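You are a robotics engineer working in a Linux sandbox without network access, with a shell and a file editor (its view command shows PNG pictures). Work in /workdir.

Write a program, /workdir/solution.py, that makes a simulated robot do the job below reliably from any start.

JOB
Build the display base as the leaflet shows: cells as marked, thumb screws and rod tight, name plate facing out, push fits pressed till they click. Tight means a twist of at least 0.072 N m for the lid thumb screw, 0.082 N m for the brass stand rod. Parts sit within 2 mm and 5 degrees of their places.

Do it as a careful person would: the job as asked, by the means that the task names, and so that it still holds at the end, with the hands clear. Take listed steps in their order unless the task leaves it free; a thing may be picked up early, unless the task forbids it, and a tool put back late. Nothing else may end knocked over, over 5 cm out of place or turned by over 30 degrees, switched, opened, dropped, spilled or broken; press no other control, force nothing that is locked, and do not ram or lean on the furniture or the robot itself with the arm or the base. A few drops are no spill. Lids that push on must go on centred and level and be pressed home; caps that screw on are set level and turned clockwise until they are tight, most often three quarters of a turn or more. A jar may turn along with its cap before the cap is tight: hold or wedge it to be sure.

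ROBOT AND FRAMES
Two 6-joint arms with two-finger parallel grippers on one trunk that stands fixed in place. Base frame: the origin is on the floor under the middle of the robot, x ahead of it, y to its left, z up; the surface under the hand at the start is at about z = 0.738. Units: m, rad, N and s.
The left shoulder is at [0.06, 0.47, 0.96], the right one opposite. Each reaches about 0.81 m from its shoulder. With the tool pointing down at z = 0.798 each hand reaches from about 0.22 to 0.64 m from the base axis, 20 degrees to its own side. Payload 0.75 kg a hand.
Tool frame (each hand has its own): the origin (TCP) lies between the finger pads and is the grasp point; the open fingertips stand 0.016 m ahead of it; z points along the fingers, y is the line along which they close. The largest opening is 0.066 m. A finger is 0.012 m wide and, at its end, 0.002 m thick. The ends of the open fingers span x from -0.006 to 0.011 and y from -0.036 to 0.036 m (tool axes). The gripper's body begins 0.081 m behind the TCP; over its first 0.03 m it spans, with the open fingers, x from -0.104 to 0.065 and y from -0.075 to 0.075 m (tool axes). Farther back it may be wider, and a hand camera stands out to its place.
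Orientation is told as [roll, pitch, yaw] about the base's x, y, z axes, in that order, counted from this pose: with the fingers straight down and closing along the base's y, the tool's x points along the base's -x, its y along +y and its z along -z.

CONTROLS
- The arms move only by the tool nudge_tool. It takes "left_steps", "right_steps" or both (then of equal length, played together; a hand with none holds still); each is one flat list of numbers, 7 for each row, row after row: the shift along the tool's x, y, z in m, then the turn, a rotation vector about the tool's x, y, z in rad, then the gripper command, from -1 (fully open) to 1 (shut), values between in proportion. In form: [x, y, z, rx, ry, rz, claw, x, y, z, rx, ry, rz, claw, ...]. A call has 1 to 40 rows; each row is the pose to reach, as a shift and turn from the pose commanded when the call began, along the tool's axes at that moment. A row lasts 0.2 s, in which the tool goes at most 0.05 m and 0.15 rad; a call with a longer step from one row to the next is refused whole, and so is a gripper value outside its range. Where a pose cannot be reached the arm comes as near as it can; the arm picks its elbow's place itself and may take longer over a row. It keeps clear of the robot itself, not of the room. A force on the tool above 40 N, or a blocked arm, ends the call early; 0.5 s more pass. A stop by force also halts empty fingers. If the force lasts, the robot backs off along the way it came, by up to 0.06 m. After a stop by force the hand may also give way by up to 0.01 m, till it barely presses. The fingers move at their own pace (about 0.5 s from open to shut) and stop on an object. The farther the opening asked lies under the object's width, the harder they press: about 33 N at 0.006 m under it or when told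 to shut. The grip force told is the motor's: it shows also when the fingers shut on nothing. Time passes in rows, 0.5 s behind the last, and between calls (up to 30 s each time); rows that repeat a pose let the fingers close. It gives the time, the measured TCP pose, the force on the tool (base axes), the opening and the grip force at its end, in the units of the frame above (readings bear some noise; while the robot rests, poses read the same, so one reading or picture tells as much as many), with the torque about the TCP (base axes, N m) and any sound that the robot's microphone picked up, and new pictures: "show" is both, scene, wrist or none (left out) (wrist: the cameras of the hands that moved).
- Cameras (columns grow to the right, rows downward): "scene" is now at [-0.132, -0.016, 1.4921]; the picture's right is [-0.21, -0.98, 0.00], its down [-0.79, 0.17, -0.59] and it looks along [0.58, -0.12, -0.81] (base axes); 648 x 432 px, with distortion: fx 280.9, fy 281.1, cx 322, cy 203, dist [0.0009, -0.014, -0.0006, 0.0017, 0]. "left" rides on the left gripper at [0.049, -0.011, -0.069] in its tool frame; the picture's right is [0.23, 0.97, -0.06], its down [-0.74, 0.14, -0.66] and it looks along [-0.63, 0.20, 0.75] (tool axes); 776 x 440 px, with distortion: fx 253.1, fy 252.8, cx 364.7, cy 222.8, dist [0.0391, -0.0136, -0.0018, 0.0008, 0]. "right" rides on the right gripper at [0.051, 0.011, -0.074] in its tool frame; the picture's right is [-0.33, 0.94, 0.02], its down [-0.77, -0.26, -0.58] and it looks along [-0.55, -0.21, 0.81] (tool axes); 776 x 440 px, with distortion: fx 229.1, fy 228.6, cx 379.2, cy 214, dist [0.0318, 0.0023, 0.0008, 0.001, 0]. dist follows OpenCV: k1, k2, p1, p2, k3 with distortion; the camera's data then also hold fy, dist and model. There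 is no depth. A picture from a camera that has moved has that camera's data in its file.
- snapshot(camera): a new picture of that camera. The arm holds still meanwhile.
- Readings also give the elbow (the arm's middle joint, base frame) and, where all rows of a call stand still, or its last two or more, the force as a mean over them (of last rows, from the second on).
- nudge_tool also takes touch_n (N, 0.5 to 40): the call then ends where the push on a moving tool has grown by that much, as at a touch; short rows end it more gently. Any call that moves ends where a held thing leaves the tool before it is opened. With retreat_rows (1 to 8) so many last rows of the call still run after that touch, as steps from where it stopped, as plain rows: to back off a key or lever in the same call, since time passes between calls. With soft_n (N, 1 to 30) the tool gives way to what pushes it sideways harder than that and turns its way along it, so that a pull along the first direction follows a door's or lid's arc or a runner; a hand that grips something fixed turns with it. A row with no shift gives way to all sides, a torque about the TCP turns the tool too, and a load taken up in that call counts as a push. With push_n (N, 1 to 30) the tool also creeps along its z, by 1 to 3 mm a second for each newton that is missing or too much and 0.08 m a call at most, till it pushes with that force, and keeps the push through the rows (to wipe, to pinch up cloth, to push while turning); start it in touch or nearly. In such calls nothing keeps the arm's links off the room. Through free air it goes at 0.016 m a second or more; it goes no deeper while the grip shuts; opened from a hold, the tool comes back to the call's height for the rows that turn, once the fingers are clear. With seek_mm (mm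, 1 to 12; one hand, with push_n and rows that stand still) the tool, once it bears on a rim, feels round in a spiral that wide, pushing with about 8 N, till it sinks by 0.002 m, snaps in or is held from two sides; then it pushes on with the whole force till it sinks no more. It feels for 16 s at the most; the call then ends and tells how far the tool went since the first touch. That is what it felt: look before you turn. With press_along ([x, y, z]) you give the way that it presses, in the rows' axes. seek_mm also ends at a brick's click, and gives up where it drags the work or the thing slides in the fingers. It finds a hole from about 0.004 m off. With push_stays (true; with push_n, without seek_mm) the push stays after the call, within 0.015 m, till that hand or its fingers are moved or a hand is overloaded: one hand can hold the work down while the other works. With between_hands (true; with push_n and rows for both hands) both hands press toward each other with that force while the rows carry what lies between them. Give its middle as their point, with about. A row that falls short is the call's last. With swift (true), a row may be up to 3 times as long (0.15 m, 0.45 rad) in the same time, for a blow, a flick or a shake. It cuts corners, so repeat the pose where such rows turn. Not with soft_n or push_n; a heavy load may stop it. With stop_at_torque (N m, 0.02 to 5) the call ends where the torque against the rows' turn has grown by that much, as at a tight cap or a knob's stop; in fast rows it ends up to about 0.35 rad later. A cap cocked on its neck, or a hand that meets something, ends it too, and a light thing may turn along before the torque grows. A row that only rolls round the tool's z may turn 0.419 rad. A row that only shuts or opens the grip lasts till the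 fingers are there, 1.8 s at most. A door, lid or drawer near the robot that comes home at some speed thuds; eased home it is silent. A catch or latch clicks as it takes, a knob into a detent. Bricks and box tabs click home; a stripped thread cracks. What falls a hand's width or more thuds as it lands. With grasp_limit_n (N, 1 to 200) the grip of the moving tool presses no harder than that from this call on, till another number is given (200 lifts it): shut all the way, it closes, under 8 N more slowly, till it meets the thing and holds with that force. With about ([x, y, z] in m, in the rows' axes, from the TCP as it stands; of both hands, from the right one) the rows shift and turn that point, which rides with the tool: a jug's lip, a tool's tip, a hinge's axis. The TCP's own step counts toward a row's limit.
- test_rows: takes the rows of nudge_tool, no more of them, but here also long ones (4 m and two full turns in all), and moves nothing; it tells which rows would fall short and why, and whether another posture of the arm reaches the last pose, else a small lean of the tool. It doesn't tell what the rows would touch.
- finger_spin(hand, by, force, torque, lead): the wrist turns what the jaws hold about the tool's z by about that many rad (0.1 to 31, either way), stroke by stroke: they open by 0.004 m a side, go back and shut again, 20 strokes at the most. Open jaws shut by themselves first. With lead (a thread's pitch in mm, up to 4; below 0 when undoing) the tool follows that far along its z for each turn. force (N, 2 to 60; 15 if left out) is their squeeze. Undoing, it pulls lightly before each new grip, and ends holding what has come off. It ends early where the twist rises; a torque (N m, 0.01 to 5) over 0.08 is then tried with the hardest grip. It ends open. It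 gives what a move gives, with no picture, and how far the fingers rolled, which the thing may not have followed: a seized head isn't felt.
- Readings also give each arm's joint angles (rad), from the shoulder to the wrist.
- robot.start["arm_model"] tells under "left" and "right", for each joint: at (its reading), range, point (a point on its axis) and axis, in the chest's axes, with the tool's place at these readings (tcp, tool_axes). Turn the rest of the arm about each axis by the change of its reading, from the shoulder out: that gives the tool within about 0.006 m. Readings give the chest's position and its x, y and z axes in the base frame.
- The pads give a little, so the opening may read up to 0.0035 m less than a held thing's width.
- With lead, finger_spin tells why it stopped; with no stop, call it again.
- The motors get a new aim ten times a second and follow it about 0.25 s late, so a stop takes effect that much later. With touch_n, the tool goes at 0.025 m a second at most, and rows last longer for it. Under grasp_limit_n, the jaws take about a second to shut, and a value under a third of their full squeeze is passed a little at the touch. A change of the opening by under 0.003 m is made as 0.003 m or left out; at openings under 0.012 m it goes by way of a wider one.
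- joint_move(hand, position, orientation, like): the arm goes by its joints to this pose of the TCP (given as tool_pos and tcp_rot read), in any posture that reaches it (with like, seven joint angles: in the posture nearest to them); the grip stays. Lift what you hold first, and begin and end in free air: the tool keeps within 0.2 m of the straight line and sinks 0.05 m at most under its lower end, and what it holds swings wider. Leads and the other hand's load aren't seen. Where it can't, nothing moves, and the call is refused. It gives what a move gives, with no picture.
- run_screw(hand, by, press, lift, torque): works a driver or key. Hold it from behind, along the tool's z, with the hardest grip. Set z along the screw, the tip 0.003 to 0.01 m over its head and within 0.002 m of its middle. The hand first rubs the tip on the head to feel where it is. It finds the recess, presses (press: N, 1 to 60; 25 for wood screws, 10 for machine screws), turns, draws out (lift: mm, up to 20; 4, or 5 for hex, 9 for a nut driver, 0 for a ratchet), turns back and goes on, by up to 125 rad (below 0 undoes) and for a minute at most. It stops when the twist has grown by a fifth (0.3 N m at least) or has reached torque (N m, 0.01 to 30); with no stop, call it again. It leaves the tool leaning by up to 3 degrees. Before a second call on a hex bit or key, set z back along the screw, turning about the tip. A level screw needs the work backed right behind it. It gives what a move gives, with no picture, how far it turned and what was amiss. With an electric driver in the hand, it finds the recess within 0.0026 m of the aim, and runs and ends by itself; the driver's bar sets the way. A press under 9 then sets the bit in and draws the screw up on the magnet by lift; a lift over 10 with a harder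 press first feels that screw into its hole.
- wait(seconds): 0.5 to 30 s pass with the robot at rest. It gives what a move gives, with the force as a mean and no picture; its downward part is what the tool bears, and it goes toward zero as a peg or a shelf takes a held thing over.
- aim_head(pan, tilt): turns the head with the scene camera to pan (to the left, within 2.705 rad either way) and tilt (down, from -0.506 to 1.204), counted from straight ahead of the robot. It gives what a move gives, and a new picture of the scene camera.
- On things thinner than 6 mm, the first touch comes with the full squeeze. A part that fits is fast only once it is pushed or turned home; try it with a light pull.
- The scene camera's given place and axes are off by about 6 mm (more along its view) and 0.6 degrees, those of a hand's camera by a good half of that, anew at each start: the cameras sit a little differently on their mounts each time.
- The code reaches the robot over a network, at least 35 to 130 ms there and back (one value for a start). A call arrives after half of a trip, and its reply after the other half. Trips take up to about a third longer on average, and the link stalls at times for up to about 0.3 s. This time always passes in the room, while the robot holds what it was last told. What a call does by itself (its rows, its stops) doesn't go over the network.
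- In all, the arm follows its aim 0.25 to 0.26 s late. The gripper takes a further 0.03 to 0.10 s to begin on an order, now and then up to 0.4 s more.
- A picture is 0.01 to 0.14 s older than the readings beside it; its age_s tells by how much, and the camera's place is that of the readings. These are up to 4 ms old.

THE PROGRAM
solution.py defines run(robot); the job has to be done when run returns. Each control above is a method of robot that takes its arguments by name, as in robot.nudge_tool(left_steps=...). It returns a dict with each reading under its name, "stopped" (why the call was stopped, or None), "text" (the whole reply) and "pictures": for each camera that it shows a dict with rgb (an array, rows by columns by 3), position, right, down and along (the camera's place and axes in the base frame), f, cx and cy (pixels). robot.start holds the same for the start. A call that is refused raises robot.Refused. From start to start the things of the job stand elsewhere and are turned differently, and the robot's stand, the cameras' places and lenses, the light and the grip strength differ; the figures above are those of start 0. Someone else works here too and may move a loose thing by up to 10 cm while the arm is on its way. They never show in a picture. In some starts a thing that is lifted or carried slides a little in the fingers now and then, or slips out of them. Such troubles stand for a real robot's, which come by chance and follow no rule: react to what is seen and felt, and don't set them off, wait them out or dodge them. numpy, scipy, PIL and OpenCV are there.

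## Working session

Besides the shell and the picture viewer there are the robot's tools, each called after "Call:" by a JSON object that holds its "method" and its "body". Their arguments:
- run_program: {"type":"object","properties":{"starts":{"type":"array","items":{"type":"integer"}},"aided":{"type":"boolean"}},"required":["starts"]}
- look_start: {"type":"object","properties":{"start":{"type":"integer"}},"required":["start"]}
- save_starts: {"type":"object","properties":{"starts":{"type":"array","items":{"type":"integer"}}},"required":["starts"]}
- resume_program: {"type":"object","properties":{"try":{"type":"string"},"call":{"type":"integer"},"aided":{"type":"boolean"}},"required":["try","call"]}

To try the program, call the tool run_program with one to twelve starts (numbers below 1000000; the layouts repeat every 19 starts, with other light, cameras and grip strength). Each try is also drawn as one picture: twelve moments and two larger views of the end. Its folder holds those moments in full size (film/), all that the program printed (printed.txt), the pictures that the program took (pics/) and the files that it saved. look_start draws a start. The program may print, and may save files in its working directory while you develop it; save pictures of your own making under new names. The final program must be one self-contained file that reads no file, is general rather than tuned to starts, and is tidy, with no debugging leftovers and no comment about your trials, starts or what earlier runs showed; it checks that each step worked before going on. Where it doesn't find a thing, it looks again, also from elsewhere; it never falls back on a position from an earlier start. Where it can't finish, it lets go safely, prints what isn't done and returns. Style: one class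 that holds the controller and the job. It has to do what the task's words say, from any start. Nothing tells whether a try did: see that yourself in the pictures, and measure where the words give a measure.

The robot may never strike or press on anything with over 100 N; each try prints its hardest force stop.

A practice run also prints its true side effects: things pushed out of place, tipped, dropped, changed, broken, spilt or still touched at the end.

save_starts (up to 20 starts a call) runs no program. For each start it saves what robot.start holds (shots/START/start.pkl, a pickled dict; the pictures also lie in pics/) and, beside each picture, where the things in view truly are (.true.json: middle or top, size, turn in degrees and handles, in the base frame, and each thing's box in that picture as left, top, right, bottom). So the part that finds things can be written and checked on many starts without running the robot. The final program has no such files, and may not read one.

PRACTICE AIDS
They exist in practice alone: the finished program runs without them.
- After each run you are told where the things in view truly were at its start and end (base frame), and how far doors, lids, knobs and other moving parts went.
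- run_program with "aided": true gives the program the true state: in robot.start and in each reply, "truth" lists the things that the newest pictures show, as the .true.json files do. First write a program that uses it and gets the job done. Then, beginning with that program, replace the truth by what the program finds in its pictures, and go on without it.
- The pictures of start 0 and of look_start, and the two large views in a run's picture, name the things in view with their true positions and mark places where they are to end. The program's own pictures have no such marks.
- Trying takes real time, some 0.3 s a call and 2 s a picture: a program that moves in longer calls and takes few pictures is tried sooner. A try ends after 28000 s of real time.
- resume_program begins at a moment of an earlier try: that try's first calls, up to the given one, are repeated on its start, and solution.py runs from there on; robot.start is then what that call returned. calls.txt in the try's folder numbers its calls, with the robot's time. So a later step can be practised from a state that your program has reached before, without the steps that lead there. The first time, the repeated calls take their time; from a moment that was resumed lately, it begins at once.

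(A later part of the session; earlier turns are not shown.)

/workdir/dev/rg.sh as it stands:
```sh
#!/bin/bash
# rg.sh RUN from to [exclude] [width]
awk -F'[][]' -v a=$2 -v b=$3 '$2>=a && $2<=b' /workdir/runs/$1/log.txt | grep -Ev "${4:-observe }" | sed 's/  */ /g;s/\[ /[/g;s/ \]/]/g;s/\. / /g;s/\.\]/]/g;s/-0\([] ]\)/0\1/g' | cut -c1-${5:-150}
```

```bash
cd /workdir; for r in runs/045_*; do echo == $r; grep -E "SETBACK|GIVE UP" $r/log.txt | sed 's/  */ /g;s/SETBACK //;s/<build//;s/; the commanded.*it stands//' | cut -c1-170; done; cat src/r_screw.py
```

```text
== runs/045_start101
[206] no flasher is found that a hand can take fetch<place
[850] the right arm was stopped in row 1 (right hand): the held thing left the tool; the commanded pose is now the measured one halted<send<bear<press<stroke<tighten<fast
== runs/045_start102
[681] the plate does not sit in its place place
[698] the plate shows no name read_plate<fetch<place
== runs/045_start103
[562] the right arm was stopped in row 6 (right hand): the force on the tool passed its limit at 40 N (the readings are from after the stop); the commanded pose is now th
[563] the right arm can't reach that far travel<insert<put_down<put_back<free_hands<recover
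== runs/045_start104
== runs/045_start105
[124] the right arm was stopped in row 7 (right hand): the held thing left the tool; the commanded pose is now the measured one halted<send<follow<lift<pick<fetch<place
[763] no mount is found that a hand can take fetch<place
[772] no mount is found that a hand can take fetch<place
== runs/045_start106
[355] the left arm was stopped in row 4 (left hand): the held thing left the tool; the commanded pose is now the measured one halted<send<follow<slide<lower<drag_in<threa
[436] the fingers missed the screw stroke<tighten<fasten
[490] the left arm was stopped in row 9 (left hand): the held thing left the tool; the commanded pose is now the measured one halted<send<bear<rub<drag_in<thread_in<inser
[506] the fingers missed the screw stroke<tighten<fasten
[520] the fingers missed the screw stroke<tighten<fasten
[532] the fingers missed the screw stroke<tighten<fasten
[546] the fingers missed the screw stroke<tighten<fasten
[560] the fingers missed the screw stroke<tighten<fasten
[572] the fingers missed the screw stroke<tighten<fasten
[572] GIVE UP screw
[624] the left arm can't reach that far travel<insert<place
[752] the right arm was stopped in row 6 (right hand): the held thing left the tool; the commanded pose is now the measured one halted<send<follow<lift<pick<fetch<place
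== runs/045_start107
[200] the fingers missed the flasher pick<fetch<place
== runs/045_start108
    # ------------------------------------------------------------ screwing

    def swing(self, part):
        """The arm that turns an upright part farthest in one hold, and the tool's poses about its axis, clockwise."""
        heights, width = THREADS[part.kind].heights, THREADS[part.kind].width
        obstacles, best = self.scenery(part) + self.furniture, (3, None, None)
        axis = pose(p=self.goal(part.step)[:3, 3])
        for tilt, height, arm in itertools.product((0, -12, -22, 22, -30, 30, -36, -42, 42, -50), heights, self.arms.values()):
            hold = pose(ry(tilt * DEG) @ POINTING_DOWN, height * part.model.unit * UP) @ pose(p=4.5 * MM * UP - TIP)
            if best[0] > 60 or gap_between([(HAND_BODY, hold)], [(part.model, pose(p=7 * MM * UP))], 0.01) < 8 * MM:
                continue
            poses = [pose(rz(-yaw * DEG)) @ hold for yaw in range(0, 360, 5)]
            joints = [self.joints(arm, axis @ T) for T in poses]
            free = [q is not None and q[2] > 0.65 and q[4] > 0.4 and abs(q[5]) < 2.95
                    and self.line(arm, axis @ T, shifted(axis @ T, 0.03 * UP))
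                    and self.room(shifted(axis @ T, 2 * MM * UP), (width + 14) * MM, obstacles) > 1.5 * MM
                    for q, T in zip(joints, poses)]
            arc = []
            for k in range(-len(poses), len(poses)):
                smooth = free[k] and arc and abs(joints[k] - joints[k - 1]).max() < 0.25
                arc = [*arc, poses[k]] if smooth else [poses[k]] if free[k] else []
                if len(arc) * (1 - abs(tilt) / 150) > best[0]:
                    best = (len(arc) * (1 - abs(tilt) / 150), arm, arc)
        if not best[1]:
            raise Setback(f"no hand can turn the {part.kind}")
        return best[1:]

    def tight(self, part):
        """Whether a threaded part is down, and the hardest grip has lately slipped on it or brought it no lower."""
        turns, torques, heights = np.reshape(part.twists[::-1], (-1, 3)).T
        lately = np.cumsum(turns) < 3.5
        if len(turns) >= 5 and torques[:5].mean() > 0.1:
            return heights[0] < 4.5 * MM
        stalled = not lately.all() and heights[lately][-1] - heights[0] < 0.8 * MM
        return stalled and heights[0] < (4.5 if torques[lately].mean() > 0.065 else 2.2) * MM

    def tighten(self, part):
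        """Turns a threaded part, stroke by stroke, till it is tight."""
        thread, earlier = THREADS[part.kind], len(part.twists)
        arm, arc = self.swing(part)

        def holds():
            return pose(p=self.goal(part.step)[:3, 3] + np.clip(self.proud(part) - 2 * MM, 0, 4 * MM) * UP) @ arc

        self.open_to(self.call_up(arm), (thread.width + 22) * MM)
        self.travel(arm, holds()[0] @ pose(p=-0.025 * UP))
        self.observe(arm)
        self.open_to(arm, (thread.width + 14) * MM)
        while not self.tight(part):
            if sum(turns for turns, _, _ in part.twists[earlier:]) > thread.turns:
                raise Setback(f"the {part.kind} does not get tight")
            self.settle(arm, holds()[0], TIP, 1.2 * MM, 2)
            part.pose = shifted(self.goal(part.step), self.proud(part) * UP)
            part.pose, _ = self.refit([self.observe(arm)], part, spread((0.3, 0.3, 2), (0.7, 0.7, 0)), np.zeros(3))
            if norm(apply(self.tool(arm), TIP) - apply(holds()[0], TIP)) > 2 * MM:
                self.slide(arm, holds()[0])
            self.stroke(arm, part, holds())
        self.slide(arm, self.tool(arm) @ pose(p=-0.025 * UP), free=False)
        self.open_to(arm, 0.05)
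        self.lift(arm, 0.03)

    def stroke(self, arm, part, holds):
        """Grips a part, turns it through some poses of the tool, lets go and turns back.

        The stroke is cut short where the twist rises, since fingers that slip for long roll off."""
        width, upright = THREADS[part.kind].width, holds[0][2, 2] < -0.999
        path, speed = [q for q in (self.joints(arm, T) for T in holds) if q is not None], 0.09 if upright else 0.04
        self.grip(arm, 0)
        if abs(arm.width - width * part.model.unit + MM) > 2.5 * MM or len(path) < 5:
            raise Setback(f"the fingers missed the {part.kind}")
        rows, done = [path[0]] + self.eased(arm, path, speed)[:-4], []
        for stretch in np.array_split(rows, max(round(len(path) / 24), 1)):
            push = 2.5 if len(part.twists) > 2 and self.proud(part) < 5 * MM else 5
            torque, done = self.twist(arm, list(stretch), push, upright), [*stretch[::-1], *done]
            part.twists.append((len(stretch) / len(rows) * (len(path) - 3) / 72, torque, self.proud(part)))
            if torque > 0.08 or norm((self.tool(arm) - self.tool(arm, done[0]))[:2, 3]) > 3.5 * MM:
                break
        self.press(arm, [1, 0])
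        self.open_to(arm, (width + 14) * MM)
        back = done + np.outer(np.linspace(1, 0, len(done)), (arm.q - done[0]) * (upright, upright, upright, 0, 0, 0))
        self.follow(arm, [arm.q] * 3 + ([] if self.tight(part) else self.eased(arm, [arm.q, *back], speed)), swift=upright)

    def twist(self, arm, path, push, swift):
        """Turns what the fingers hold along a path, pushing it down; gives the torque at the end, as reckoned in two ways."""
        self.bear(arm, path, [-push * UP] * len(path), swift=swift)
        return (arm.wrench[3:] @ arm.read[:3, 2] + STIFFNESS[5] * (arm.q - arm.aim)[5]) / 2 / arm.read[2, 2]
```

```bash
cd /workdir && ls src dev && cat solution.py && bash dev/rg.sh 045_start106 330 440 | cut -c1-220 | head -150
```

```text
dev:
__pycache__
att.py
core.py
cr.py
data0.py
devrun.py
dv.py
ed.py
explore.py
fv.py
hooks.py
jt.py
kin.py
kind.sh
kv.py
lg.sh
mock.py
off.py
pics.py
pokes.py
proto.py
rep.py
rg.sh
short.py
sv.py
tw.sh

src:
a_geom.py
b_solid.py
c_models.py
d_vision.py
e_find.py
m_motion.py
n_look.py
o_plan.py
p_handle.py
q_seat.py
r_screw.py
s_job.py
import sys; sys.path.insert(0,'/workdir/dev')
from devrun import *
def run(robot): go(Dev(Proxy(robot)),patience=8,limit=8000)
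[330] follow r 4 to [-87.7 -121 45.1] miss [0.8 -0.3 -0.1 -0.1 -0.3 0] F [0.4 0.5 3.2]
[331] follow r 7 to [-88 -121.4 17.8] miss [0.5 -0.7 -0.9 -0.2 -0.2 -0.1] F [-0.9 -2.1 3.5]
[332] >> press 0 [-94.2 -115.4 3.6] w 13.4 F [-0.3 -1.8 -0.8]
[333] grip 22.7 -> 22.4 0.1
[334] follow r 6 to [-88.7 -122.1 52.1] miss [-1 -0.7 -0.7 -0.2 -0.2 -0.1] F [-0.2 0.8 -4.8]
[334] PICK screw left cost 1.86 True [0 0 18.6] 3.5 tilt [33, -38] at [-81.5 -127.3 -0.2]
[335] follow r 36 to [437.7 -157.2 283] miss [-0.4 -0.4 0 0 0 -0.1] F [3.2 -0.5 1.2]
[336] follow l 21 to [-100.4 -106.4 60.1] miss [0.7 1.3 0.4 0.4 0 0] F [-5.5 5.2 1.1]
[337] fit screw 0.89 122 [-3.2 -2.6 0 1.2 1.1 13.6] crop 62
[337] MOVED screw [-3.2 -2.6 0 1.2 1.1 13.6]
[338] follow l 9 to [-106.8 -114.3 34.2] miss [-0.1 -0.5 0.1 -0.3 0 -0.1] F [4.7 -4.7 -3.4]
[339] follow l 5 to [-105.4 -112.7 17.7] miss [1.3 1.1 1.6 0.3 -0.3 0] F [-1.9 2 2]
[340] follow l 1 to [-106.3 -112.8 17.4] miss [0.5 1 0.1 0.1 -0.2 0] F [2.1 -2 -1.3]
[341] fit screw 0.88 194 [-0.1 0 0 0.1 0.2 -0.1] crop 63
[342] grip 0.0 -> 13.4 33.0
[343] follow l 7 to [-105.8 -111.4 63.6] miss [0.9 1.8 1.5 0.3 -0.1 -0.1] F [3.7 -4.3 -3.7]
[344] held screw 0.96 137 [0.1 0.1 -0.4 0.3 -0.1 -0.2] crop 64
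[345] follow l 28 to [-81.8 -1.2 92.9] miss [-0.7 0.4 -1.4 0 0.2 0.1] F [-0.1 -0.1 2.9]
[346] held screw 0.86 136 [0 -0.1 -0.1 -0.4 0.9 0.3] crop 65
[347] follow l 5 to [-81.4 -2.5 69.4] miss [0.9 -0.8 -0.6 -0.1 0.1 -0.3] F [1 -0.7 2]
[348] held screw 0.88 137 [-0.1 0.1 0 -0.2 -0.4 0.1] crop 66
[349] follow l 7 to [-85.9 -2.8 63.3] miss [-0.7 -0.4 -1.4 -0.1 0.3 0.1] F [6.4 -5.2 -4.2]
[350] follow l 1 to [-85.1 -1.1 64.9] miss [0.1 1.4 0.8 0.1 -0.1 0.3] F [-3.1 1.6 0.2]
[351] follow l 1 to [-85.7 -1.5 64.1] miss [-0.5 0.9 -0.4 0.1 0.1 0.3] F [-1.3 1.4 -1.8]
[352] follow l 3 to [-85.6 -2.3 61.5] miss [-0.4 0.1 0.9 0 0.2 0] F [-0.9 0.9 2.6]
[353] >> rub 2 [-1.2 -1.3 7.6 1.8 -7.7 -0.4] w 13.3 F [9.4 -8.4 -5.1] 
[354] >> rub 2 [-1.1 -0.7 5.8 -0.3 0.3 -0.2] w 13.3 F [0 0 -4.2] 
[354] >> above [-1.1 -0.7 5.8 -0.3 0.3 -0.2] w 13.3 F [0 0 -4.2] 
[355] TEXT stopped in row 4 (left hand): the held thing left the tool; the commanded pose is now the measured one
[355] follow l 3 to [-83.2 -2.9 53.3] miss [0.3 -1 0.2 0 0.1 -0.3] F [0.2 -0.3 -0.5]
[355] SETBACK the left arm was stopped in row 4 (left hand): the held thing left the tool; the commanded pose is now the measured one halted<send<foll
[355] ENTERED True [0.2 -1.1 1.5 0 0.1 -0.3] TRUE [-67.1 7 39] yaw -130.0 tilt 89 box [0.439, -0.09] -96.0
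[356] >> press 0 [0.2 -1.1 1.5 0 0.1 -0.3] w 0.0 F [-0.7 -0.6 -0.1] 
[357] grip 6.0 -> 6.0 0.1
[358] follow l 7 to [-83.4 -3.5 90.9] miss [-0.2 -0.6 -2.4 -0.2 0.5 -0.2] F [1.5 -1.2 -4.1]
[360] follow l 25 to [-87.5 -31.3 140.5] miss [1 1 2.1 0.1 0.1 0.1] F [2.9 -3.7 -1.9]
[363] follow l 47 to [-96 -13.9 150.6] miss [0.2 1.1 1.1 0 -0.1 -0.1] F [-4.2 5.6 -0.3]
[364] fit screw 0.54 73 [2.8 3.7 0.6 -17.6 13.4 0] crop 67
[364] SEATED True [0.3 0.3 4.4] tilt 22.1 TRUE [-67.1 7 39] yaw -137.0 tilt 90 box [0.439, -0.09] -96.0
[364] SWING right 335 tilt 0 z 32
[365] follow l 21 to [-516.8 -267.5 282.6] miss [-1.4 -0.6 -0.4 -0.1 0 -0.2] F [3.7 -0.7 1.2]
[367] follow r 34 to [79.7 -2.2 79.4] miss [0.5 2.7 0.3 0.4 0.2 0.2] F [-4.2 -4.6 1]
[369] follow r 6 to [79.5 -5 54.2] miss [0 -1 0.1 0.1 0 0] F [0.7 0.9 2.5]
[370] fit screw 0.86 80 [0 0 -0.1 0 0 0] crop 68
[371] grip 0.0 -> 13.4 33.2
[372] >> twist 5 [76.2 -1.5 37.7] w 13.3 F [-4.3 -2.5 6.6]
[372] NOTE 4.24 -0.003 tip z 37.7 TRUE [76.4 0 35] yaw -96.0 tilt 0 box [0.439, -0.09] -96.0
[373] >> twist 5 [77.9 0.1 37.4] w 13.3 F [3.7 3.7 2.4]
[373] NOTE 4.24 0.075 tip z 37.4 TRUE [76.4 0 35] yaw 111.0 tilt 0 box [0.439, -0.09] -96.0
[374] >> twist 5 [78.4 -1.6 37.2] w 13.3 F [5.4 4.4 1.8]
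[374] NOTE 4.24 0.006 tip z 37.2 TRUE [76.4 0 35] yaw 17.0 tilt 0 box [0.439, -0.09] -96.0
[375] >> press 0 [78.4 -1.6 37.2] w 13.3 F [-2.4 -1.2 -0.1]
[376] follow r 32 to [78.3 -4.6 54.4] miss [-1.2 -0.4 0.4 0 0.2 0] F [-3.4 -2.2 0]
[377] follow r 1 to [79.2 -4.1 54.3] miss [-0.2 0.1 0 -0.1 0 0.1] F [-0.1 -0.5 -0.3]
[378] fit screw 0.72 81 [0 0 -0.3 0 0 0] crop 69
[379] grip 0.0 -> 13.4 33.2
[380] >> twist 2 [77.5 -0.8 37.8] w 13.4 F [-2.4 -1.6 7.8]
[380] NOTE 3.95 0.111 tip z 37.8 TRUE [76.4 0 34] yaw -61.0 tilt 0 box [0.439, -0.09] -96.0
[381] >> press 0 [77.4 -0.9 37.9] w 13.4 F [-1.7 -1.6 1.3]
[382] follow r 17 to [80.1 -4 53.7] miss [0.6 0.5 0 0.1 -0.1 -0.2] F [4.1 4.7 -3.7]
[383] fit screw 0.82 82 [0 0 0 0 0.1 0] crop 70
[384] grip 0.0 -> 13.4 33.0
[385] >> twist 2 [77.4 -0.9 37] w 13.4 F [-2.1 -1.9 1.7]
[385] NOTE 3.98 0.049 tip z 37.0 TRUE [75.4 -0.1 34] yaw -138.0 tilt 0 box [0.439, -0.091] -96.0
[386] >> twist 2 [78.1 -1.7 36.5] w 13.4 F [4.5 3.8 -0.5]
[386] NOTE 3.98 0.000 tip z 36.5 TRUE [76.5 -1 34] yaw 68.0 tilt 0 box [0.439, -0.091] -96.0
[387] >> twist 2 [78.2 -2 36.4] w 13.4 F [4 3.8 0]
[387] NOTE 3.98 0.085 tip z 36.4 TRUE [76.5 -1 34] yaw -25.0 tilt 0 box [0.439, -0.091] -96.0
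[388] >> press 0 [78.2 -2.1 36.4] w 13.4 F [-0.7 -1.3 0.4]
[389] follow r 32 to [79.9 -4.8 53] miss [0.1 -0.6 -0.7 -0.2 -0.2 -0.1] F [-1.2 -0.7 -1.4]
[390] fit screw 0.81 80 [-0.1 0 -0.6 -0.1 -0.1 0] crop 71
[391] grip 0.0 -> 13.4 33.2
[392] >> twist 2 [78 -1.6 36.2] w 13.4 F [-2.9 -4.1 3.6]
[392] NOTE 3.4 0.009 tip z 36.2 TRUE [76.4 0 34] yaw -103.0 tilt 0 box [0.439, -0.091] -96.0
[393] >> twist 2 [78.2 -2.1 35.8] w 13.4 F [4.4 4.3 -0.2]
[393] NOTE 3.4 -0.012 tip z 35.8 TRUE [76.5 -1 33] yaw 102.0 tilt 0 box [0.439, -0.091] -96.0
[394] >> twist 2 [78.1 -1.9 35.9] w 13.3 F [6.3 5 0.4]
[394] NOTE 3.4 0.061 tip z 35.9 TRUE [76.5 -1 33] yaw 8.0 tilt 0 box [0.439, -0.091] -96.0
[395] >> press 0 [78.1 -1.9 35.9] w 13.3 F [2.6 1.7 -0.3]
[396] follow r 32 to [78.2 -4.4 53.2] miss [-1.9 0.4 0.1 0.2 0.3 0] F [1.1 1.3 -2.7]
[397] follow r 1 to [80 -4.6 53.5] miss [0 0.2 0.3 0.1 0.1 0.2] F [1.7 2.5 -1.3]
[398] fit screw 0.70 80 [0 0.1 -1.1 -0.1 0 0] crop 72
[399] grip 0.0 -> 13.4 32.8
[400] >> twist 2 [78.8 -1.4 37.3] w 13.4 F [-2.5 -2.6 5.4]
[400] NOTE 2.29 0.089 tip z 37.3 TRUE [76.5 -1 33] yaw -69.0 tilt 0 box [0.439, -0.091] -96.0
[401] >> press 0 [78.8 -1.5 37.3] w 13.4 F [5.5 4.7 2.3]
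[402] follow r 17 to [81.7 -6.5 49.9] miss [1.1 -1.1 -2.1 -0.3 -0.2 0.1] F [-1.8 -1.6 2.5]
[403] follow r 2 to [79.1 -4.9 52.9] miss [-1.5 0.5 0.9 0 0 0] F [2.5 1.6 -3.2]
[404] follow r 1 to [81.4 -5.9 52.2] miss [0.9 -0.5 -0.7 -0.1 -0.2 -0.1] F [2.8 1.8 -1.4]
[405] fit screw 0.78 80 [0 0 -0.2 -0.1 0 0] crop 73
[406] grip 0.0 -> 13.4 33.1
[407] >> twist 2 [77.6 -2.6 35.5] w 13.4 F [-0.6 -0.7 2.1]
[407] NOTE 2.07 0.058 tip z 35.5 TRUE [76.5 -1 33] yaw -147.0 tilt 0 box [0.439, -0.091] -96.0
[408] >> twist 2 [80 -2.1 35.4] w 13.4 F [8.5 7.5 -0.4]
[408] NOTE 2.07 -0.038 tip z 35.4 TRUE [76.5 0.3 33] yaw 58.0 tilt 0 box [0.438, -0.092] -97.0
[409] >> twist 2 [80.4 -3.9 35.2] w 13.4 F [5.8 4.4 -0.8]
[409] NOTE 2.07 0.071 tip z 35.2 TRUE [76.5 0.3 32] yaw -35.0 tilt 0 box [0.438, -0.092] -97.0
[410] >> press 0 [80.5 -3.9 35.2] w 13.4 F [5.7 4.2 2]
[411] follow r 32 to [81.2 -5.4 50.8] miss [0.5 0 -1 0 -0.2 -0.1] F [-4.7 -4.4 1.5]
[412] fit screw 0.73 81 [0 0 -0.4 0 -0.1 0] crop 74
[413] grip 0.0 -> 13.4 33.6
[414] >> twist 2 [80.5 -3 34.7] w 13.4 F [1.5 0.5 0.4]
[414] NOTE 1.64 0.100 tip z 34.7 TRUE [76.7 -0.7 32] yaw -113.0 tilt 0 box [0.438, -0.092] -97.0
[415] >> press 0 [80.5 -2.9 34.6] w 13.4 F [4.7 4.3 1.3]
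[416] follow r 17 to [80.9 -5.7 52.9] miss [-0.6 1 1.1 0.2 0.3 -0.1] F [-1.8 -2.9 0.1]
[417] follow r 1 to [81.9 -6.8 52.9] miss [0.3 0 0 0.1 -0.1 -0.1] F [1.4 0.9 -1.2]
[418] fit screw 0.64 80 [0 0 -0.5 -0.1 0 0] crop 75
[419] grip 0.0 -> 13.3 33.4
[420] >> twist 2 [79.5 -3.7 36.2] w 13.3 F [-2.9 -2.7 5.7]
[420] NOTE 1.16 0.047 tip z 36.2 TRUE [75.7 -0.8 32] yaw 170.0 tilt 0 box [0.438, -0.093] -97.0
[421] >> twist 2 [79.4 -5.9 34.2] w 13.4 F [5.8 6.1 -0.4]
[421] NOTE 1.16 0.148 tip z 34.2 TRUE [75.5 0.2 32] yaw 142.0 tilt 0 box [0.437, -0.093] -97.0
[422] >> press 0 [79.3 -5.9 34.1] w 13.4 F [2.7 3.9 2.1]
[423] follow r 26 to [80.1 -6.3 55] miss [-1.8 0.6 3.3 0.4 0.4 -0.1] F [3.2 4 -2.9]
[424] follow r 2 to [82.1 -6.9 52.2] miss [0.2 0.1 0.5 0 0 0.1] F [0.3 0.8 2.8]
[425] fit screw 0.74 80 [-0.1 0 0 0 -0.1 0] crop 76
[426] grip 0.0 -> 13.4 33.2
[427] >> twist 2 [78.1 -5.9 34.1] w 13.4 F [-3.4 -2.4 0.8]
[427] NOTE 1.16 0.191 tip z 34.1 TRUE [76.5 0.3 32] yaw 141.0 tilt 0 box [0.437, -0.093] -97.0
[428] >> press 0 [78 -5.8 34.1] w 13.4 F [2.6 3.3 1]
[429] follow r 3 to [75.4 -8.5 50.1] miss [0.2 -0.2 -0.2 0 0 0] F [2.5 2.9 -0.7]
[430] follow r 6 to [75.5 -8.8 74] miss [0.1 -0.4 -1.1 0 -0.1 0.1] F [1.5 0.7 -4.8]
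[431] follow r 6 to [75 -8.9 102.8] miss [-0.5 -0.1 -1.1 -0.1 0.1 -0.1] F [1.2 0.3 -3.4]
[431] SWING right 165 tilt -12 z 32
[432] follow r 11 to [-68.4 2.5 79.4] miss [1.1 0.5 0.3 0.2 -0.2 -0.2] F [-9 -8.1 0.4]
[434] follow r 6 to [-71.8 -1.4 52.9] miss [0.5 -0.2 -1.8 -0.5 0 0] F [0.8 -0.1 2.3]
[435] fit screw 0.29 84 [0 0 0 0 0 0] crop 77
[436] grip 0.0 -> 0.0 22.8
[436] SETBACK the fingers missed the screw stroke<tighten<fasten<build
[437] >> press 0 [-72.5 -2.5 36.6] w 0.0 F [-5.1 -5.1 -1.3]
[438] grip 6.0 -> 6.0 0.0
[439] follow r 7 to [-74.1 -3.5 97.1] miss [-1.2 -0.9 3.9 0.2 0.3 0.2] F [-0.7 1 -3.4]
[440] follow r 13 to [-70.1 -30.7 150] miss [0.1 -0.7 -0.3 -0.2 -0.1 0.1] F [5.9 8.3 -1.1]
```

```bash
cd /workdir && cat src/q_seat.py
```

```text
    # ------------------------------------------------------------ fitting parts

    def goal(self, step):
        """The pose in which a step's part has to end."""
        support = next(thing for thing in (self.mat, self.box, *self.parts) if thing.kind == step.support)
        return support.pose @ pose(step.place, step.place[:3, 3] * self.scale * MM)

    def over(self, part, height, aside=(0, 0, 0), lean=(0, 0, 0)):
        """The pose of the tool that holds a part so high over its place, shifted aside and leaning."""
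        P = self.goal(part.plan.step) @ part.plan.twin
        return stepped(P, np.r_[height * UP + aside, lean]) @ inv(part.in_hand)

    def offset(self, arm):
        """Where the load is, seen from its place."""
        part = arm.load
        return (self.tool(arm) @ part.in_hand - self.goal(part.plan.step))[:3, 3]

    def height(self, arm):
        return self.offset(arm)[2]

    def proud(self, part):
        """How far above its place a part stands that was let go in its seat."""
        return (part.pose - self.goal(part.step))[2, 3]

    def level_in_seat(self, part, P, slack):
        """Whether no corner of a part at P is left on the rim of its seat; for a push fit, its click tells that."""
        home = self.goal(part.plan.step) @ part.plan.twin
        rise = (apply(P, part.model.frame) - apply(home, part.model.frame))[:, 2].max()
        return part.kind in PRESSES or rise < FITS[part.kind].inside + slack

    def entered(self, arm):
        """Whether the load has found its way into its seat."""
        part, offset = arm.load, self.offset(arm)
        return part.fast or (norm(offset[:2]) < (4 if part.kind == "plate" else 8) * MM and offset[2] < FITS[part.kind].inside
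                             and self.level_in_seat(part, self.tool(arm) @ part.in_hand, 1.5 * MM))

    def check_room(self, arm):
        """Sees how the load sits in the fingers, and that the hand has room to seat it so."""
        part = arm.load
        self.check_hold(arm, self.observe(arm))
        if self.room(self.over(part, FITS[part.kind].inside - 2 * MM), arm.width, self.scenery()) < -1.5 * MM:
            raise Setback(f"the {part.kind} sits badly in the fingers")

    def lower(self, arm, height, aside=(0, 0, 0)):
        """Feels the way down from a height in short steps, till the load rests on something."""
        while height > -2 * MM and self.line(arm, self.tool(arm), T := self.over(arm.load, height - 4.5 * MM, aside)):
            self.slide(arm, T, 0.002, free=False)
            if self.height(arm) > height - 2 * MM:
                return
            height = self.height(arm)

    def rub(self, arm, poses, push):
        """Drags the load over what it rests on, through some poses of the tool and under a push (N)."""
        tip = arm.load.in_hand[:3, 3]
        drags = unit(np.diff([apply(T, tip) * (1, 1, 0) for T in poses + poses[-1:]], axis=0))
        path = itertools.accumulate((self.joints(arm, T) for T in poses), lambda last, q: last if q is None else q)
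        self.bear(arm, list(path), push * (0.25 * drags - UP), tip)

    def wiggle(self, arm, radius, push, middle=0):
        """Rubs the load round its place in a spiral, out and in again, so that it drops into its seat."""
        part, height, count = arm.load, self.height(arm), np.arange(38)
        sizes = radius * np.interp(count, (0, 28, 37), (0, 1, 0))
        asides = middle + sizes[:, None] * np.c_[np.cos(0.7 * count), np.sin(0.7 * count), 0 * count]
        angles = 5 * sizes * np.sin(0.45 * count) * (SYMMETRY[part.kind] < ROUND)
        self.rub(arm, [self.over(part, height, aside, angle * UP) for aside, angle in zip(asides, angles)], push)
        if self.height(arm) < height - 1.5 * MM:
            self.lower(arm, self.height(arm))

    def drag_in(self, arm, attempt):
        """Sets the load down leaning, drags its lower edge into the opening and stands it up there."""
        part, drag, obstacles = arm.load, DRAGS[arm.load.kind], self.scenery() + self.furniture
        level, ramp = drag.level * self.scale, np.linspace(0, 1, 17)

        def leaning(way, ahead, height, sideways=0.0, share=1.0):
            across = np.cross(UP, way)
            return self.over(part, height, ahead * way + sideways * across, share * drag.lean * across)

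        def shortfall(way):
            T = leaning(way, 0, level - 3 * MM)
            reached = self.line(arm, leaning(way, 2 * drag.start, level + 5 * MM), T)
            return max(-self.room(T, arm.width, obstacles), *((0.6 - q[2]) * 0.01 for q in reached), 0) if reached else math.inf

        ways = drag.ways @ (self.tool(arm) @ part.in_hand)[:3, :2].T
        ways = np.roll(ways, -attempt, 0) if part.kind in THREADS else ways[np.argsort(ways[:, 2])]
        way = min(unit(ways * (1, 1, 0)), key=shortfall)
        self.settle(arm, leaning(way, drag.start, level + 2.5 * MM), part.in_hand[:3, 3], 0.4 * MM, 3)
        self.slide(arm, leaning(way, drag.start, level - 1.5 * MM), 0.002, free=False)
        for first, last, righting in ((drag.start, drag.end, 0), (drag.end, drag.end / 2, 1)):
            height = self.height(arm)
            self.rub(arm, [leaning(way, first + k * (last - first), height, 1.5 * MM * math.sin(4 * math.pi * k), 1 - k * righting)
                           for k in ramp], 2)
        self.lower(arm, self.height(arm))

    def thread_in(self, arm, attempt):
        """Brings a threaded load into its hole, down to where the thread begins."""
        fit = FITS[arm.load.kind]
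        self.drag_in(arm, attempt)
        if 0.7 * fit.inside < self.height(arm) < fit.rim + (3 if attempt > 1 else -2) * MM:
            self.wiggle(arm, 2 * MM, 2)
        self.press(arm, [2, 1])

    def press_home(self, arm, part, T, most, rock=0.0):
        """Presses harder and harder, up to a force (N), till a part clicks; as it gives, the tool follows straight down to T.

        A share of the force may rock the part to and fro, so that it does not jam askew."""
        force, left, ramp = 3, (self.tool(arm) - T)[2, 3], np.linspace(0, 1, 17 if rock else 3)
        sways = np.outer(np.sin(4 * math.pi * ramp), rock * unit(np.cross(UP, T[:3, 1])))
        while not part.fast and force < most and left > 0:
            path = [self.joints(arm, shifted(T, (left - 1.5 * MM * k) * UP + 7 * MM * sway)) for k, sway in zip(ramp, sways)]
            self.bear(arm, path, np.minimum(force + 3 * ramp, most)[:, None] * (sways - UP))
            before, left = left, (self.tool(arm) - T)[2, 3]
            force += 3 if left > before - MM else 1
        self.press(arm, [force / 2, 2, 1])

    def push_in(self, arm, attempt):
        """Lowers the load straight onto its seat, helps it off the rim and presses it."""
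        part = arm.load
        fit, aside = FITS[part.kind], (0, 1.5, -1.5, 3, -3)[attempt] * MM * np.cross(UP, self.tool(arm)[:3, 1])
        self.settle(arm, self.over(part, fit.rim + 3 * MM, aside), part.in_hand[:3, 3], 0.4 * MM, 3)
        self.lower(arm, fit.rim, aside)
        for radius, recentring in ((2 * MM, 0), (3.5 * MM, 0.7)):
            if part.fast or not fit.inside < self.height(arm) < fit.rim + 3 * MM:
                break
            if part.kind in DRAGS and self.height(arm) < DRAGS[part.kind].level + 2 * MM:
                self.check_room(arm)
                self.drag_in(arm, attempt)
            else:
                self.wiggle(arm, radius, 4, -recentring * np.clip(self.offset(arm), -4 * MM, 4 * MM) * (1, 1, 0))
        self.press_home(arm, part, self.over(part, -3 * MM), fit.force * (self.height(arm) < fit.started))

    def face_seat(self, arm):
        """Of the turns in which the load fits its seat, takes the one that best suits the hold as it has come out."""
        part, obstacles, options = arm.load, self.scenery() + self.furniture, []
        fit, planned = FITS[part.kind], part.plan.twin
        for k in range(SYMMETRY[part.kind]):
            part.plan.twin = planned @ pose(rz(2 * math.pi * k / SYMMETRY[part.kind]))
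            T = self.over(part, 0)
            ends = [self.joints(arm, shifted(T, height * UP)) for height in (0, fit.rim + 0.035)]
            if all(q is not None for q in ends):
                cost = max(self.strain(q, T) for q in ends) + 4 * T[2, 1] ** 2 + 0.15 * bool(k)
                options.append((cost + 0.2 * (3 - self.room(T, part.plan.release, obstacles) / MM) ** 2, k, part.plan.twin))
        part.plan.twin = min(options)[2] if options else planned

    def insert(self, arm):
        """Brings the load into its seat and lets go."""
        part = arm.load
        fit, enter = FITS[part.kind], self.thread_in if part.kind in THREADS else self.push_in
        self.face_seat(arm)
        self.travel(arm, self.over(part, fit.rim + 0.03))
        self.check_hold(arm, self.observe(arm))
        self.settle(arm, self.over(part, fit.rim + 6 * MM), part.in_hand[:3, 3], 2 * MM, 2)
        for attempt in range(5):
            self.check_room(arm)
            enter(arm, attempt)
            if not part.fast:
                self.check_hold(arm, self.observe(arm))
            if self.entered(arm):
                part.step = part.plan.step if part.plan.final else None
                return self.release(arm)
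            self.lift(arm, max(fit.rim - self.height(arm), 0) + 6 * MM)
        raise Setback(f"the {part.kind} does not find its seat")

    def inspect(self, part):
        """Pictures of a part in its seat; the thin plate has to be seen closely, from the front and from above."""
        seat = self.goal(part.step)
        point = apply(seat, part.model.middle)
        arm = self.nearest_arm(point)
        if part.kind == "plate":
            return self.look_round(arm, [point], 0.14, unit(seat[:3, 1] - UP)) + self.look_round(arm, [point], 0.14)
        return self.look_round(arm, [point] * 2, 0.19)

    def seated(self, views, part):
        """Whether pictures show a part in the seat where it was let go; they also tell how deep."""
        goal, fit = self.goal(part.step) @ part.plan.twin, FITS[part.kind]
        part.pose, lean = shifted(goal, fit.inside / 3 * UP), {"screw": 7, "lamp": 4}.get(part.kind, 2)
        doubt, tips, least = spread((0.6, 0.6, 1 + fit.inside / MM / 3), (lean, lean, 1)), (), 0.5
        if part.kind == "plate":
            doubt, tips, least = spread((2, 0.6, 3), (7, 7, 1)), np.outer((-7 * DEG, 7 * DEG), goal[:3, 1]), 0.75
        part.pose, share = self.refit(views, part, doubt, np.zeros(3), tips)
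        miss = step_between(goal, part.pose)
        for view in views:
            expect(view, self.scenery(part))
        upright = part.kind != "plate" or (norm(miss[3:5]) < 4 * DEG and miss[2] > -5 * MM)
        return (share > least and norm(miss[:2]) < 2.5 * MM and miss[2] < fit.inside + MM and upright
                and self.level_in_seat(part, part.pose, 2.5 * MM) and colour_match(views, part.model, part.pose) > -0.4)

    def poke(self, part):
        """Presses a part home with the fingertips; the board takes the push through its cap once that is on."""
        top = next((other for other in self.parts if (part.kind, other.kind) == ("board", "cap") and other.step), part)
        options, obstacles = [], self.scenery(top) + self.furniture
        fold, crown = SYMMETRY[top.kind], np.array(PRESSES[top.kind][0][0]) * top.model.unit * UP

        def home():
            return self.goal(top.step) @ top.plan.twin

        def above(height):
            return shifted(home(), apply(top.pose, crown) - apply(home(), crown) + height * UP)

        for grasp, k, arm in itertools.product(self.grasps(PRESSES[top.kind]), range(fold), self.arms.values()):
            hold = self.grasp_pose(grasp, pose(rz(2 * math.pi * k / fold)), 0)
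            T = home() @ hold
            on_top = apply(T, TIP)[2] > home()[2, 3]
            q = self.joints(arm, above(0.025) @ hold) if T[2, 2] < -0.6 and abs(T[2, 1]) < 0.15 and on_top else None
            if q is not None and q[2] > 0.55:
                corner = np.array([np.clip(-40 * T[2, 0], -4.5, 4.5), 0, 0]) * MM
                cost = 3 * self.strain(q, T) + (T[2, 2] > -0.999) + 0.1 * norm(q - arm.q) + 0.5 * arm.parked
                options.append((cost, len(options), arm, hold @ pose(p=-corner), grasp.width))
        for _, _, arm, hold, width in sorted(options):
            if self.room(above(0) @ hold, width, obstacles) > 0:
                break
        else:
            raise Setback(f"no hand can press the {part.kind}")
        self.open_to(self.call_up(arm), 0.04)
        self.travel(arm, above(0.022) @ hold)
        self.observe(arm)
        self.open_to(arm, width)
        self.settle(arm, above(6 * MM) @ hold, TIP, 0.7 * MM, 3)
        self.slide(arm, above(-2 * MM) @ hold, 0.003, free=False)
        self.press_home(arm, part, shifted(home() @ hold, -6 * MM * UP), 28, 0.2 * (part.kind in ("lamp", "cap")))
        self.open_to(arm, width + 5 * MM)
        self.lift(arm, 0.03)
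        if not part.fast:
            raise Setback(f"the {part.kind} does not click")
```

```bash
cd /workdir && cat src/r_screw.py src/s_job.py
```

```text
    # ------------------------------------------------------------ screwing

    def swing(self, part):
        """The arm that turns an upright part farthest in one hold, and the tool's poses about its axis, clockwise."""
        heights, width = THREADS[part.kind].heights, THREADS[part.kind].width
        obstacles, best = self.scenery(part) + self.furniture, (3, None, None)
        axis = pose(p=self.goal(part.step)[:3, 3])
        for tilt, height, arm in itertools.product((0, -12, -22, 22, -30, 30, -36, -42, 42, -50), heights, self.arms.values()):
            hold = pose(ry(tilt * DEG) @ POINTING_DOWN, height * part.model.unit * UP) @ pose(p=4.5 * MM * UP - TIP)
            if best[0] > 60 or gap_between([(HAND_BODY, hold)], [(part.model, pose(p=7 * MM * UP))], 0.01) < 8 * MM:
                continue
            poses = [pose(rz(-yaw * DEG)) @ hold for yaw in range(0, 360, 5)]
            joints = [self.joints(arm, axis @ T) for T in poses]
            free = [q is not None and q[2] > 0.65 and q[4] > 0.4 and abs(q[5]) < 2.95
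                    and self.line(arm, axis @ T, shifted(axis @ T, 0.03 * UP))
                    and self.room(shifted(axis @ T, 2 * MM * UP), (width + 14) * MM, obstacles) > 1.5 * MM
                    for q, T in zip(joints, poses)]
            arc = []
            for k in range(-len(poses), len(poses)):
                smooth = free[k] and arc and abs(joints[k] - joints[k - 1]).max() < 0.25
                arc = [*arc, poses[k]] if smooth else [poses[k]] if free[k] else []
                if len(arc) * (1 - abs(tilt) / 150) > best[0]:
                    best = (len(arc) * (1 - abs(tilt) / 150), arm, arc)
        if not best[1]:
            raise Setback(f"no hand can turn the {part.kind}")
        return best[1:]

    def tight(self, part):
        """Whether a threaded part is down, and the hardest grip has lately slipped on it or brought it no lower."""
        turns, torques, heights = np.reshape(part.twists[::-1], (-1, 3)).T
        lately = np.cumsum(turns) < 3.5
        if len(turns) >= 5 and torques[:5].mean() > 0.1:
            return heights[0] < 4.5 * MM
        stalled = not lately.all() and heights[lately][-1] - heights[0] < 0.8 * MM
        return stalled and heights[0] < (4.5 if torques[lately].mean() > 0.065 else 2.2) * MM

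    def tighten(self, part):
        """Turns a threaded part, stroke by stroke, till it is tight."""
        thread, earlier = THREADS[part.kind], len(part.twists)
        arm, arc = self.swing(part)

        def holds():
            return pose(p=self.goal(part.step)[:3, 3] + np.clip(self.proud(part) - 2 * MM, 0, 4 * MM) * UP) @ arc

        self.open_to(self.call_up(arm), (thread.width + 22) * MM)
        self.travel(arm, holds()[0] @ pose(p=-0.025 * UP))
        self.observe(arm)
        self.open_to(arm, (thread.width + 14) * MM)
        while not self.tight(part):
            if sum(turns for turns, _, _ in part.twists[earlier:]) > thread.turns:
                raise Setback(f"the {part.kind} does not get tight")
            self.settle(arm, holds()[0], TIP, 1.2 * MM, 2)
            part.pose = shifted(self.goal(part.step), self.proud(part) * UP)
            part.pose, _ = self.refit([self.observe(arm)], part, spread((0.3, 0.3, 2), (0.7, 0.7, 0)), np.zeros(3))
            if norm(apply(self.tool(arm), TIP) - apply(holds()[0], TIP)) > 2 * MM:
                self.slide(arm, holds()[0])
            self.stroke(arm, part, holds())
        self.slide(arm, self.tool(arm) @ pose(p=-0.025 * UP), free=False)
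        self.open_to(arm, 0.05)
        self.lift(arm, 0.03)

    def stroke(self, arm, part, holds):
        """Grips a part, turns it through some poses of the tool, lets go and turns back.

        The stroke is cut short where the twist rises, since fingers that slip for long roll off."""
        width, upright = THREADS[part.kind].width, holds[0][2, 2] < -0.999
        path, speed = [q for q in (self.joints(arm, T) for T in holds) if q is not None], 0.09 if upright else 0.04
        self.grip(arm, 0)
        if abs(arm.width - width * part.model.unit + MM) > 2.5 * MM or len(path) < 5:
            raise Setback(f"the fingers missed the {part.kind}")
        rows, done = [path[0]] + self.eased(arm, path, speed)[:-4], []
        for stretch in np.array_split(rows, max(round(len(path) / 24), 1)):
            push = 2.5 if len(part.twists) > 2 and self.proud(part) < 5 * MM else 5
            torque, done = self.twist(arm, list(stretch), push, upright), [*stretch[::-1], *done]
            part.twists.append((len(stretch) / len(rows) * (len(path) - 3) / 72, torque, self.proud(part)))
            if torque > 0.08 or norm((self.tool(arm) - self.tool(arm, done[0]))[:2, 3]) > 3.5 * MM:
                break
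        self.press(arm, [1, 0])
        self.open_to(arm, (width + 14) * MM)
        back = done + np.outer(np.linspace(1, 0, len(done)), (arm.q - done[0]) * (upright, upright, upright, 0, 0, 0))
        self.follow(arm, [arm.q] * 3 + ([] if self.tight(part) else self.eased(arm, [arm.q, *back], speed)), swift=upright)

    def twist(self, arm, path, push, swift):
        """Turns what the fingers hold along a path, pushing it down; gives the torque at the end, as reckoned in two ways."""
        self.bear(arm, path, [-push * UP] * len(path), swift=swift)
        return (arm.wrench[3:] @ arm.read[:3, 2] + STIFFNESS[5] * (arm.q - arm.aim)[5]) / 2 / arm.read[2, 2]

    # ------------------------------------------------------------ the job

    def loose(self, kind):
        return [part for part in self.parts if part.kind == kind and not part.step]

    def nearest_arm(self, point):
        return min(self.arms.values(), key=lambda arm: norm(apply(self.kit, point) - SHOULDER[arm.hand]) + 0.04 * arm.parked)

    def seek(self, kind, point=None):
        """Looks for a missing part: round the point where it was last, then all over the table."""
        rounds = [[np.array([side * x, y, 0]) * MM for x, y in SURVEY_SPOTS] for side in (1, -1)]
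        if point is not None:
            rounds = [[point * (1, 1, 0)] * 3, *sorted(rounds, key=lambda points: norm(np.mean(points, 0) - point))]
        distance, lowest = (0.26, 0.19) if kind == "rod" else (0.22, 0)
        for points in rounds:
            if sum(part.kind == kind for part in self.parts) < COUNTS[kind]:
                self.search(self.look_round(self.nearest_arm(np.mean(points, 0)), points, distance, lowest=lowest), point)

    def fetch(self, step):
        """Takes up a part for a step in a grasp that suits its place; on the way it may be put down and taken anew."""
        for _ in range(8):
            if not self.loose(step.kind):
                self.seek(step.kind)
            for self.in_work in self.loose(step.kind):
                if not self.in_work.read:
                    self.read_plate(self.in_work)
            plans = [(plan.cost, number, plan, part) for number, part in enumerate(self.loose(step.kind))
                     if (plan := self.route(part, self.goal(step)))]
            if not plans:
                raise Setback(f"no {step.kind} is found that a hand can take")
            _, _, plan, self.in_work = min(plans)
            plan.step, plan.twin = step, inv(self.goal(step)) @ plan.end
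            if step.kind == "lid" and plan.final:
                self.preview(plan)
            if self.pick(self.in_work, plan):
                if plan.final:
                    return plan.arm
                self.put_down(plan.arm, plan.end)
                self.in_work.relays += 1
                self.in_work.read = step.kind != "plate"
        raise Setback(f"no grasp takes the {step.kind} to its place")

    def preview(self, plan):
        """Looks at the box in the posture of a plan's end, before the load hides it."""
        self.call_up(plan.arm).claw = -1.0
        self.travel(plan.arm, shifted(self.grasp_pose(plan.grasp, plan.end, plan.depth), 0.045 * UP))
        self.observe(plan.arm)

    def place(self, step):
        """Puts a part into its seat, and sees that it has stayed there unless it clicked."""
        arm = self.fetch(step)
        part = arm.load
        self.insert(arm)
        part.pose = self.goal(step) @ part.plan.twin
        if not part.fast:
            self.grip(arm, 0.05)
            if not self.seated(self.inspect(part) if part.kind == "plate" else [self.observe(arm)], part):
                raise Setback(f"the {part.kind} does not sit in its place")

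    def fasten(self, part):
        self.in_work = part
        if part.kind in PRESSES:
            self.poke(part)
        elif part.kind in THREADS:
            self.tighten(part)
        part.fast = True

    def undone(self):
        """What is left to do, in order, as (step, part in its seat or None); both screws go in before one is tightened."""
        seats = [(step, next((part for part in self.parts if part.step is step), None)) for step in self.steps]
        kinds = [step.kind for step in self.steps]
        return sorted((seat for seat in seats if not (seat[1] and seat[1].fast)),
                      key=lambda seat: (kinds.index(seat[0].kind), bool(seat[1]) and seat[0].kind == "screw"))

    def free_hands(self):
        """Lets go of whatever is held, where it is safe, and draws the hands up."""
        for arm in self.arms.values():
            part = arm.load
            if part and part.plan.final and self.entered(arm):
                part.step = part.plan.step
            if part and not part.step and arm.width > MM:
                self.lift(arm, 0.035)
                self.put_back(arm)
            elif not arm.parked:
                self.press(arm, [0])
                self.grip(arm, arm.width + 6 * MM)
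                if part:
                    part.pose, arm.load = self.tool(arm) @ part.in_hand, None
                self.lift(arm, 0.04)

    def recover(self, stubborn):
        """Frees the hands and looks anew at the part in work; one that stubbornly won't click will be taken out again."""
        self.free_hands()
        part = self.in_work
        if not part or part.fast:
            return
        if not part.step or (stubborn and part.kind in PRESSES) or not self.seated(self.inspect(part), part):
            if part.kind == "rod":
                self.call_up(None)
            self.forget(part)
            self.seek(part.kind, apply(part.pose, part.model.middle))

    def build(self):
        """Works through the leaflet; after a setback the step is taken up again from what the cameras then show."""
        setbacks, upset = {}, False
        while self.undone():
            key = id(self.undone()[0][0])
            try:
                if upset:
                    self.recover(stubborn=setbacks.get(key, 0) % 4 == 3)
                upset = False
                for step, part in self.undone()[:1]:
                    self.fasten(part) if part else self.place(step)
            except (Setback, self.robot.Refused) as setback:
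                self.say(setback)
                setbacks[key], upset = setbacks.get(key, 0) + 1, True
                if setbacks[key] > PATIENCE:
                    return
            for step, part in itertools.product(self.steps, self.parts):
                if part.step is step and part.fast:
                    part.pose = self.goal(step)

    def take_stock(self):
        views = self.survey()
        self.search(views)
        self.read_marks(views)

    def withdraw(self):
        """Takes the hands away; what one still holds is first set down right where it is."""
        for arm in self.arms.values():
            if arm.load:
                T = self.tool(arm)
                self.slide(arm, shifted(T, -self.clearance(arm, T, 0.2) * UP), 0.005, free=False)
                self.release(arm)
            self.park(arm)

    def attempt(self, stage, *arguments):
        try:
            stage(*arguments)
        except (Setback, self.robot.Refused) as setback:
            self.say(setback)
            return False
        return True

    def run(self):
        if self.attempt(self.take_stock):
            self.build()
        if self.undone():
            self.attempt(self.free_hands)
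        if not self.attempt(self.withdraw) and self.attempt(self.free_hands):
            self.attempt(self.withdraw)
        left = [step.kind + (" (not fast)" if part else "") for step, part in self.undone()]
        print("Not done: " + ", ".join(left) if left else "The display base is built.")

    def say(self, setback):
        print(f"Setback: {setback}")


def run(robot):
    cv2.setNumThreads(1)
    Builder(robot).run()
```

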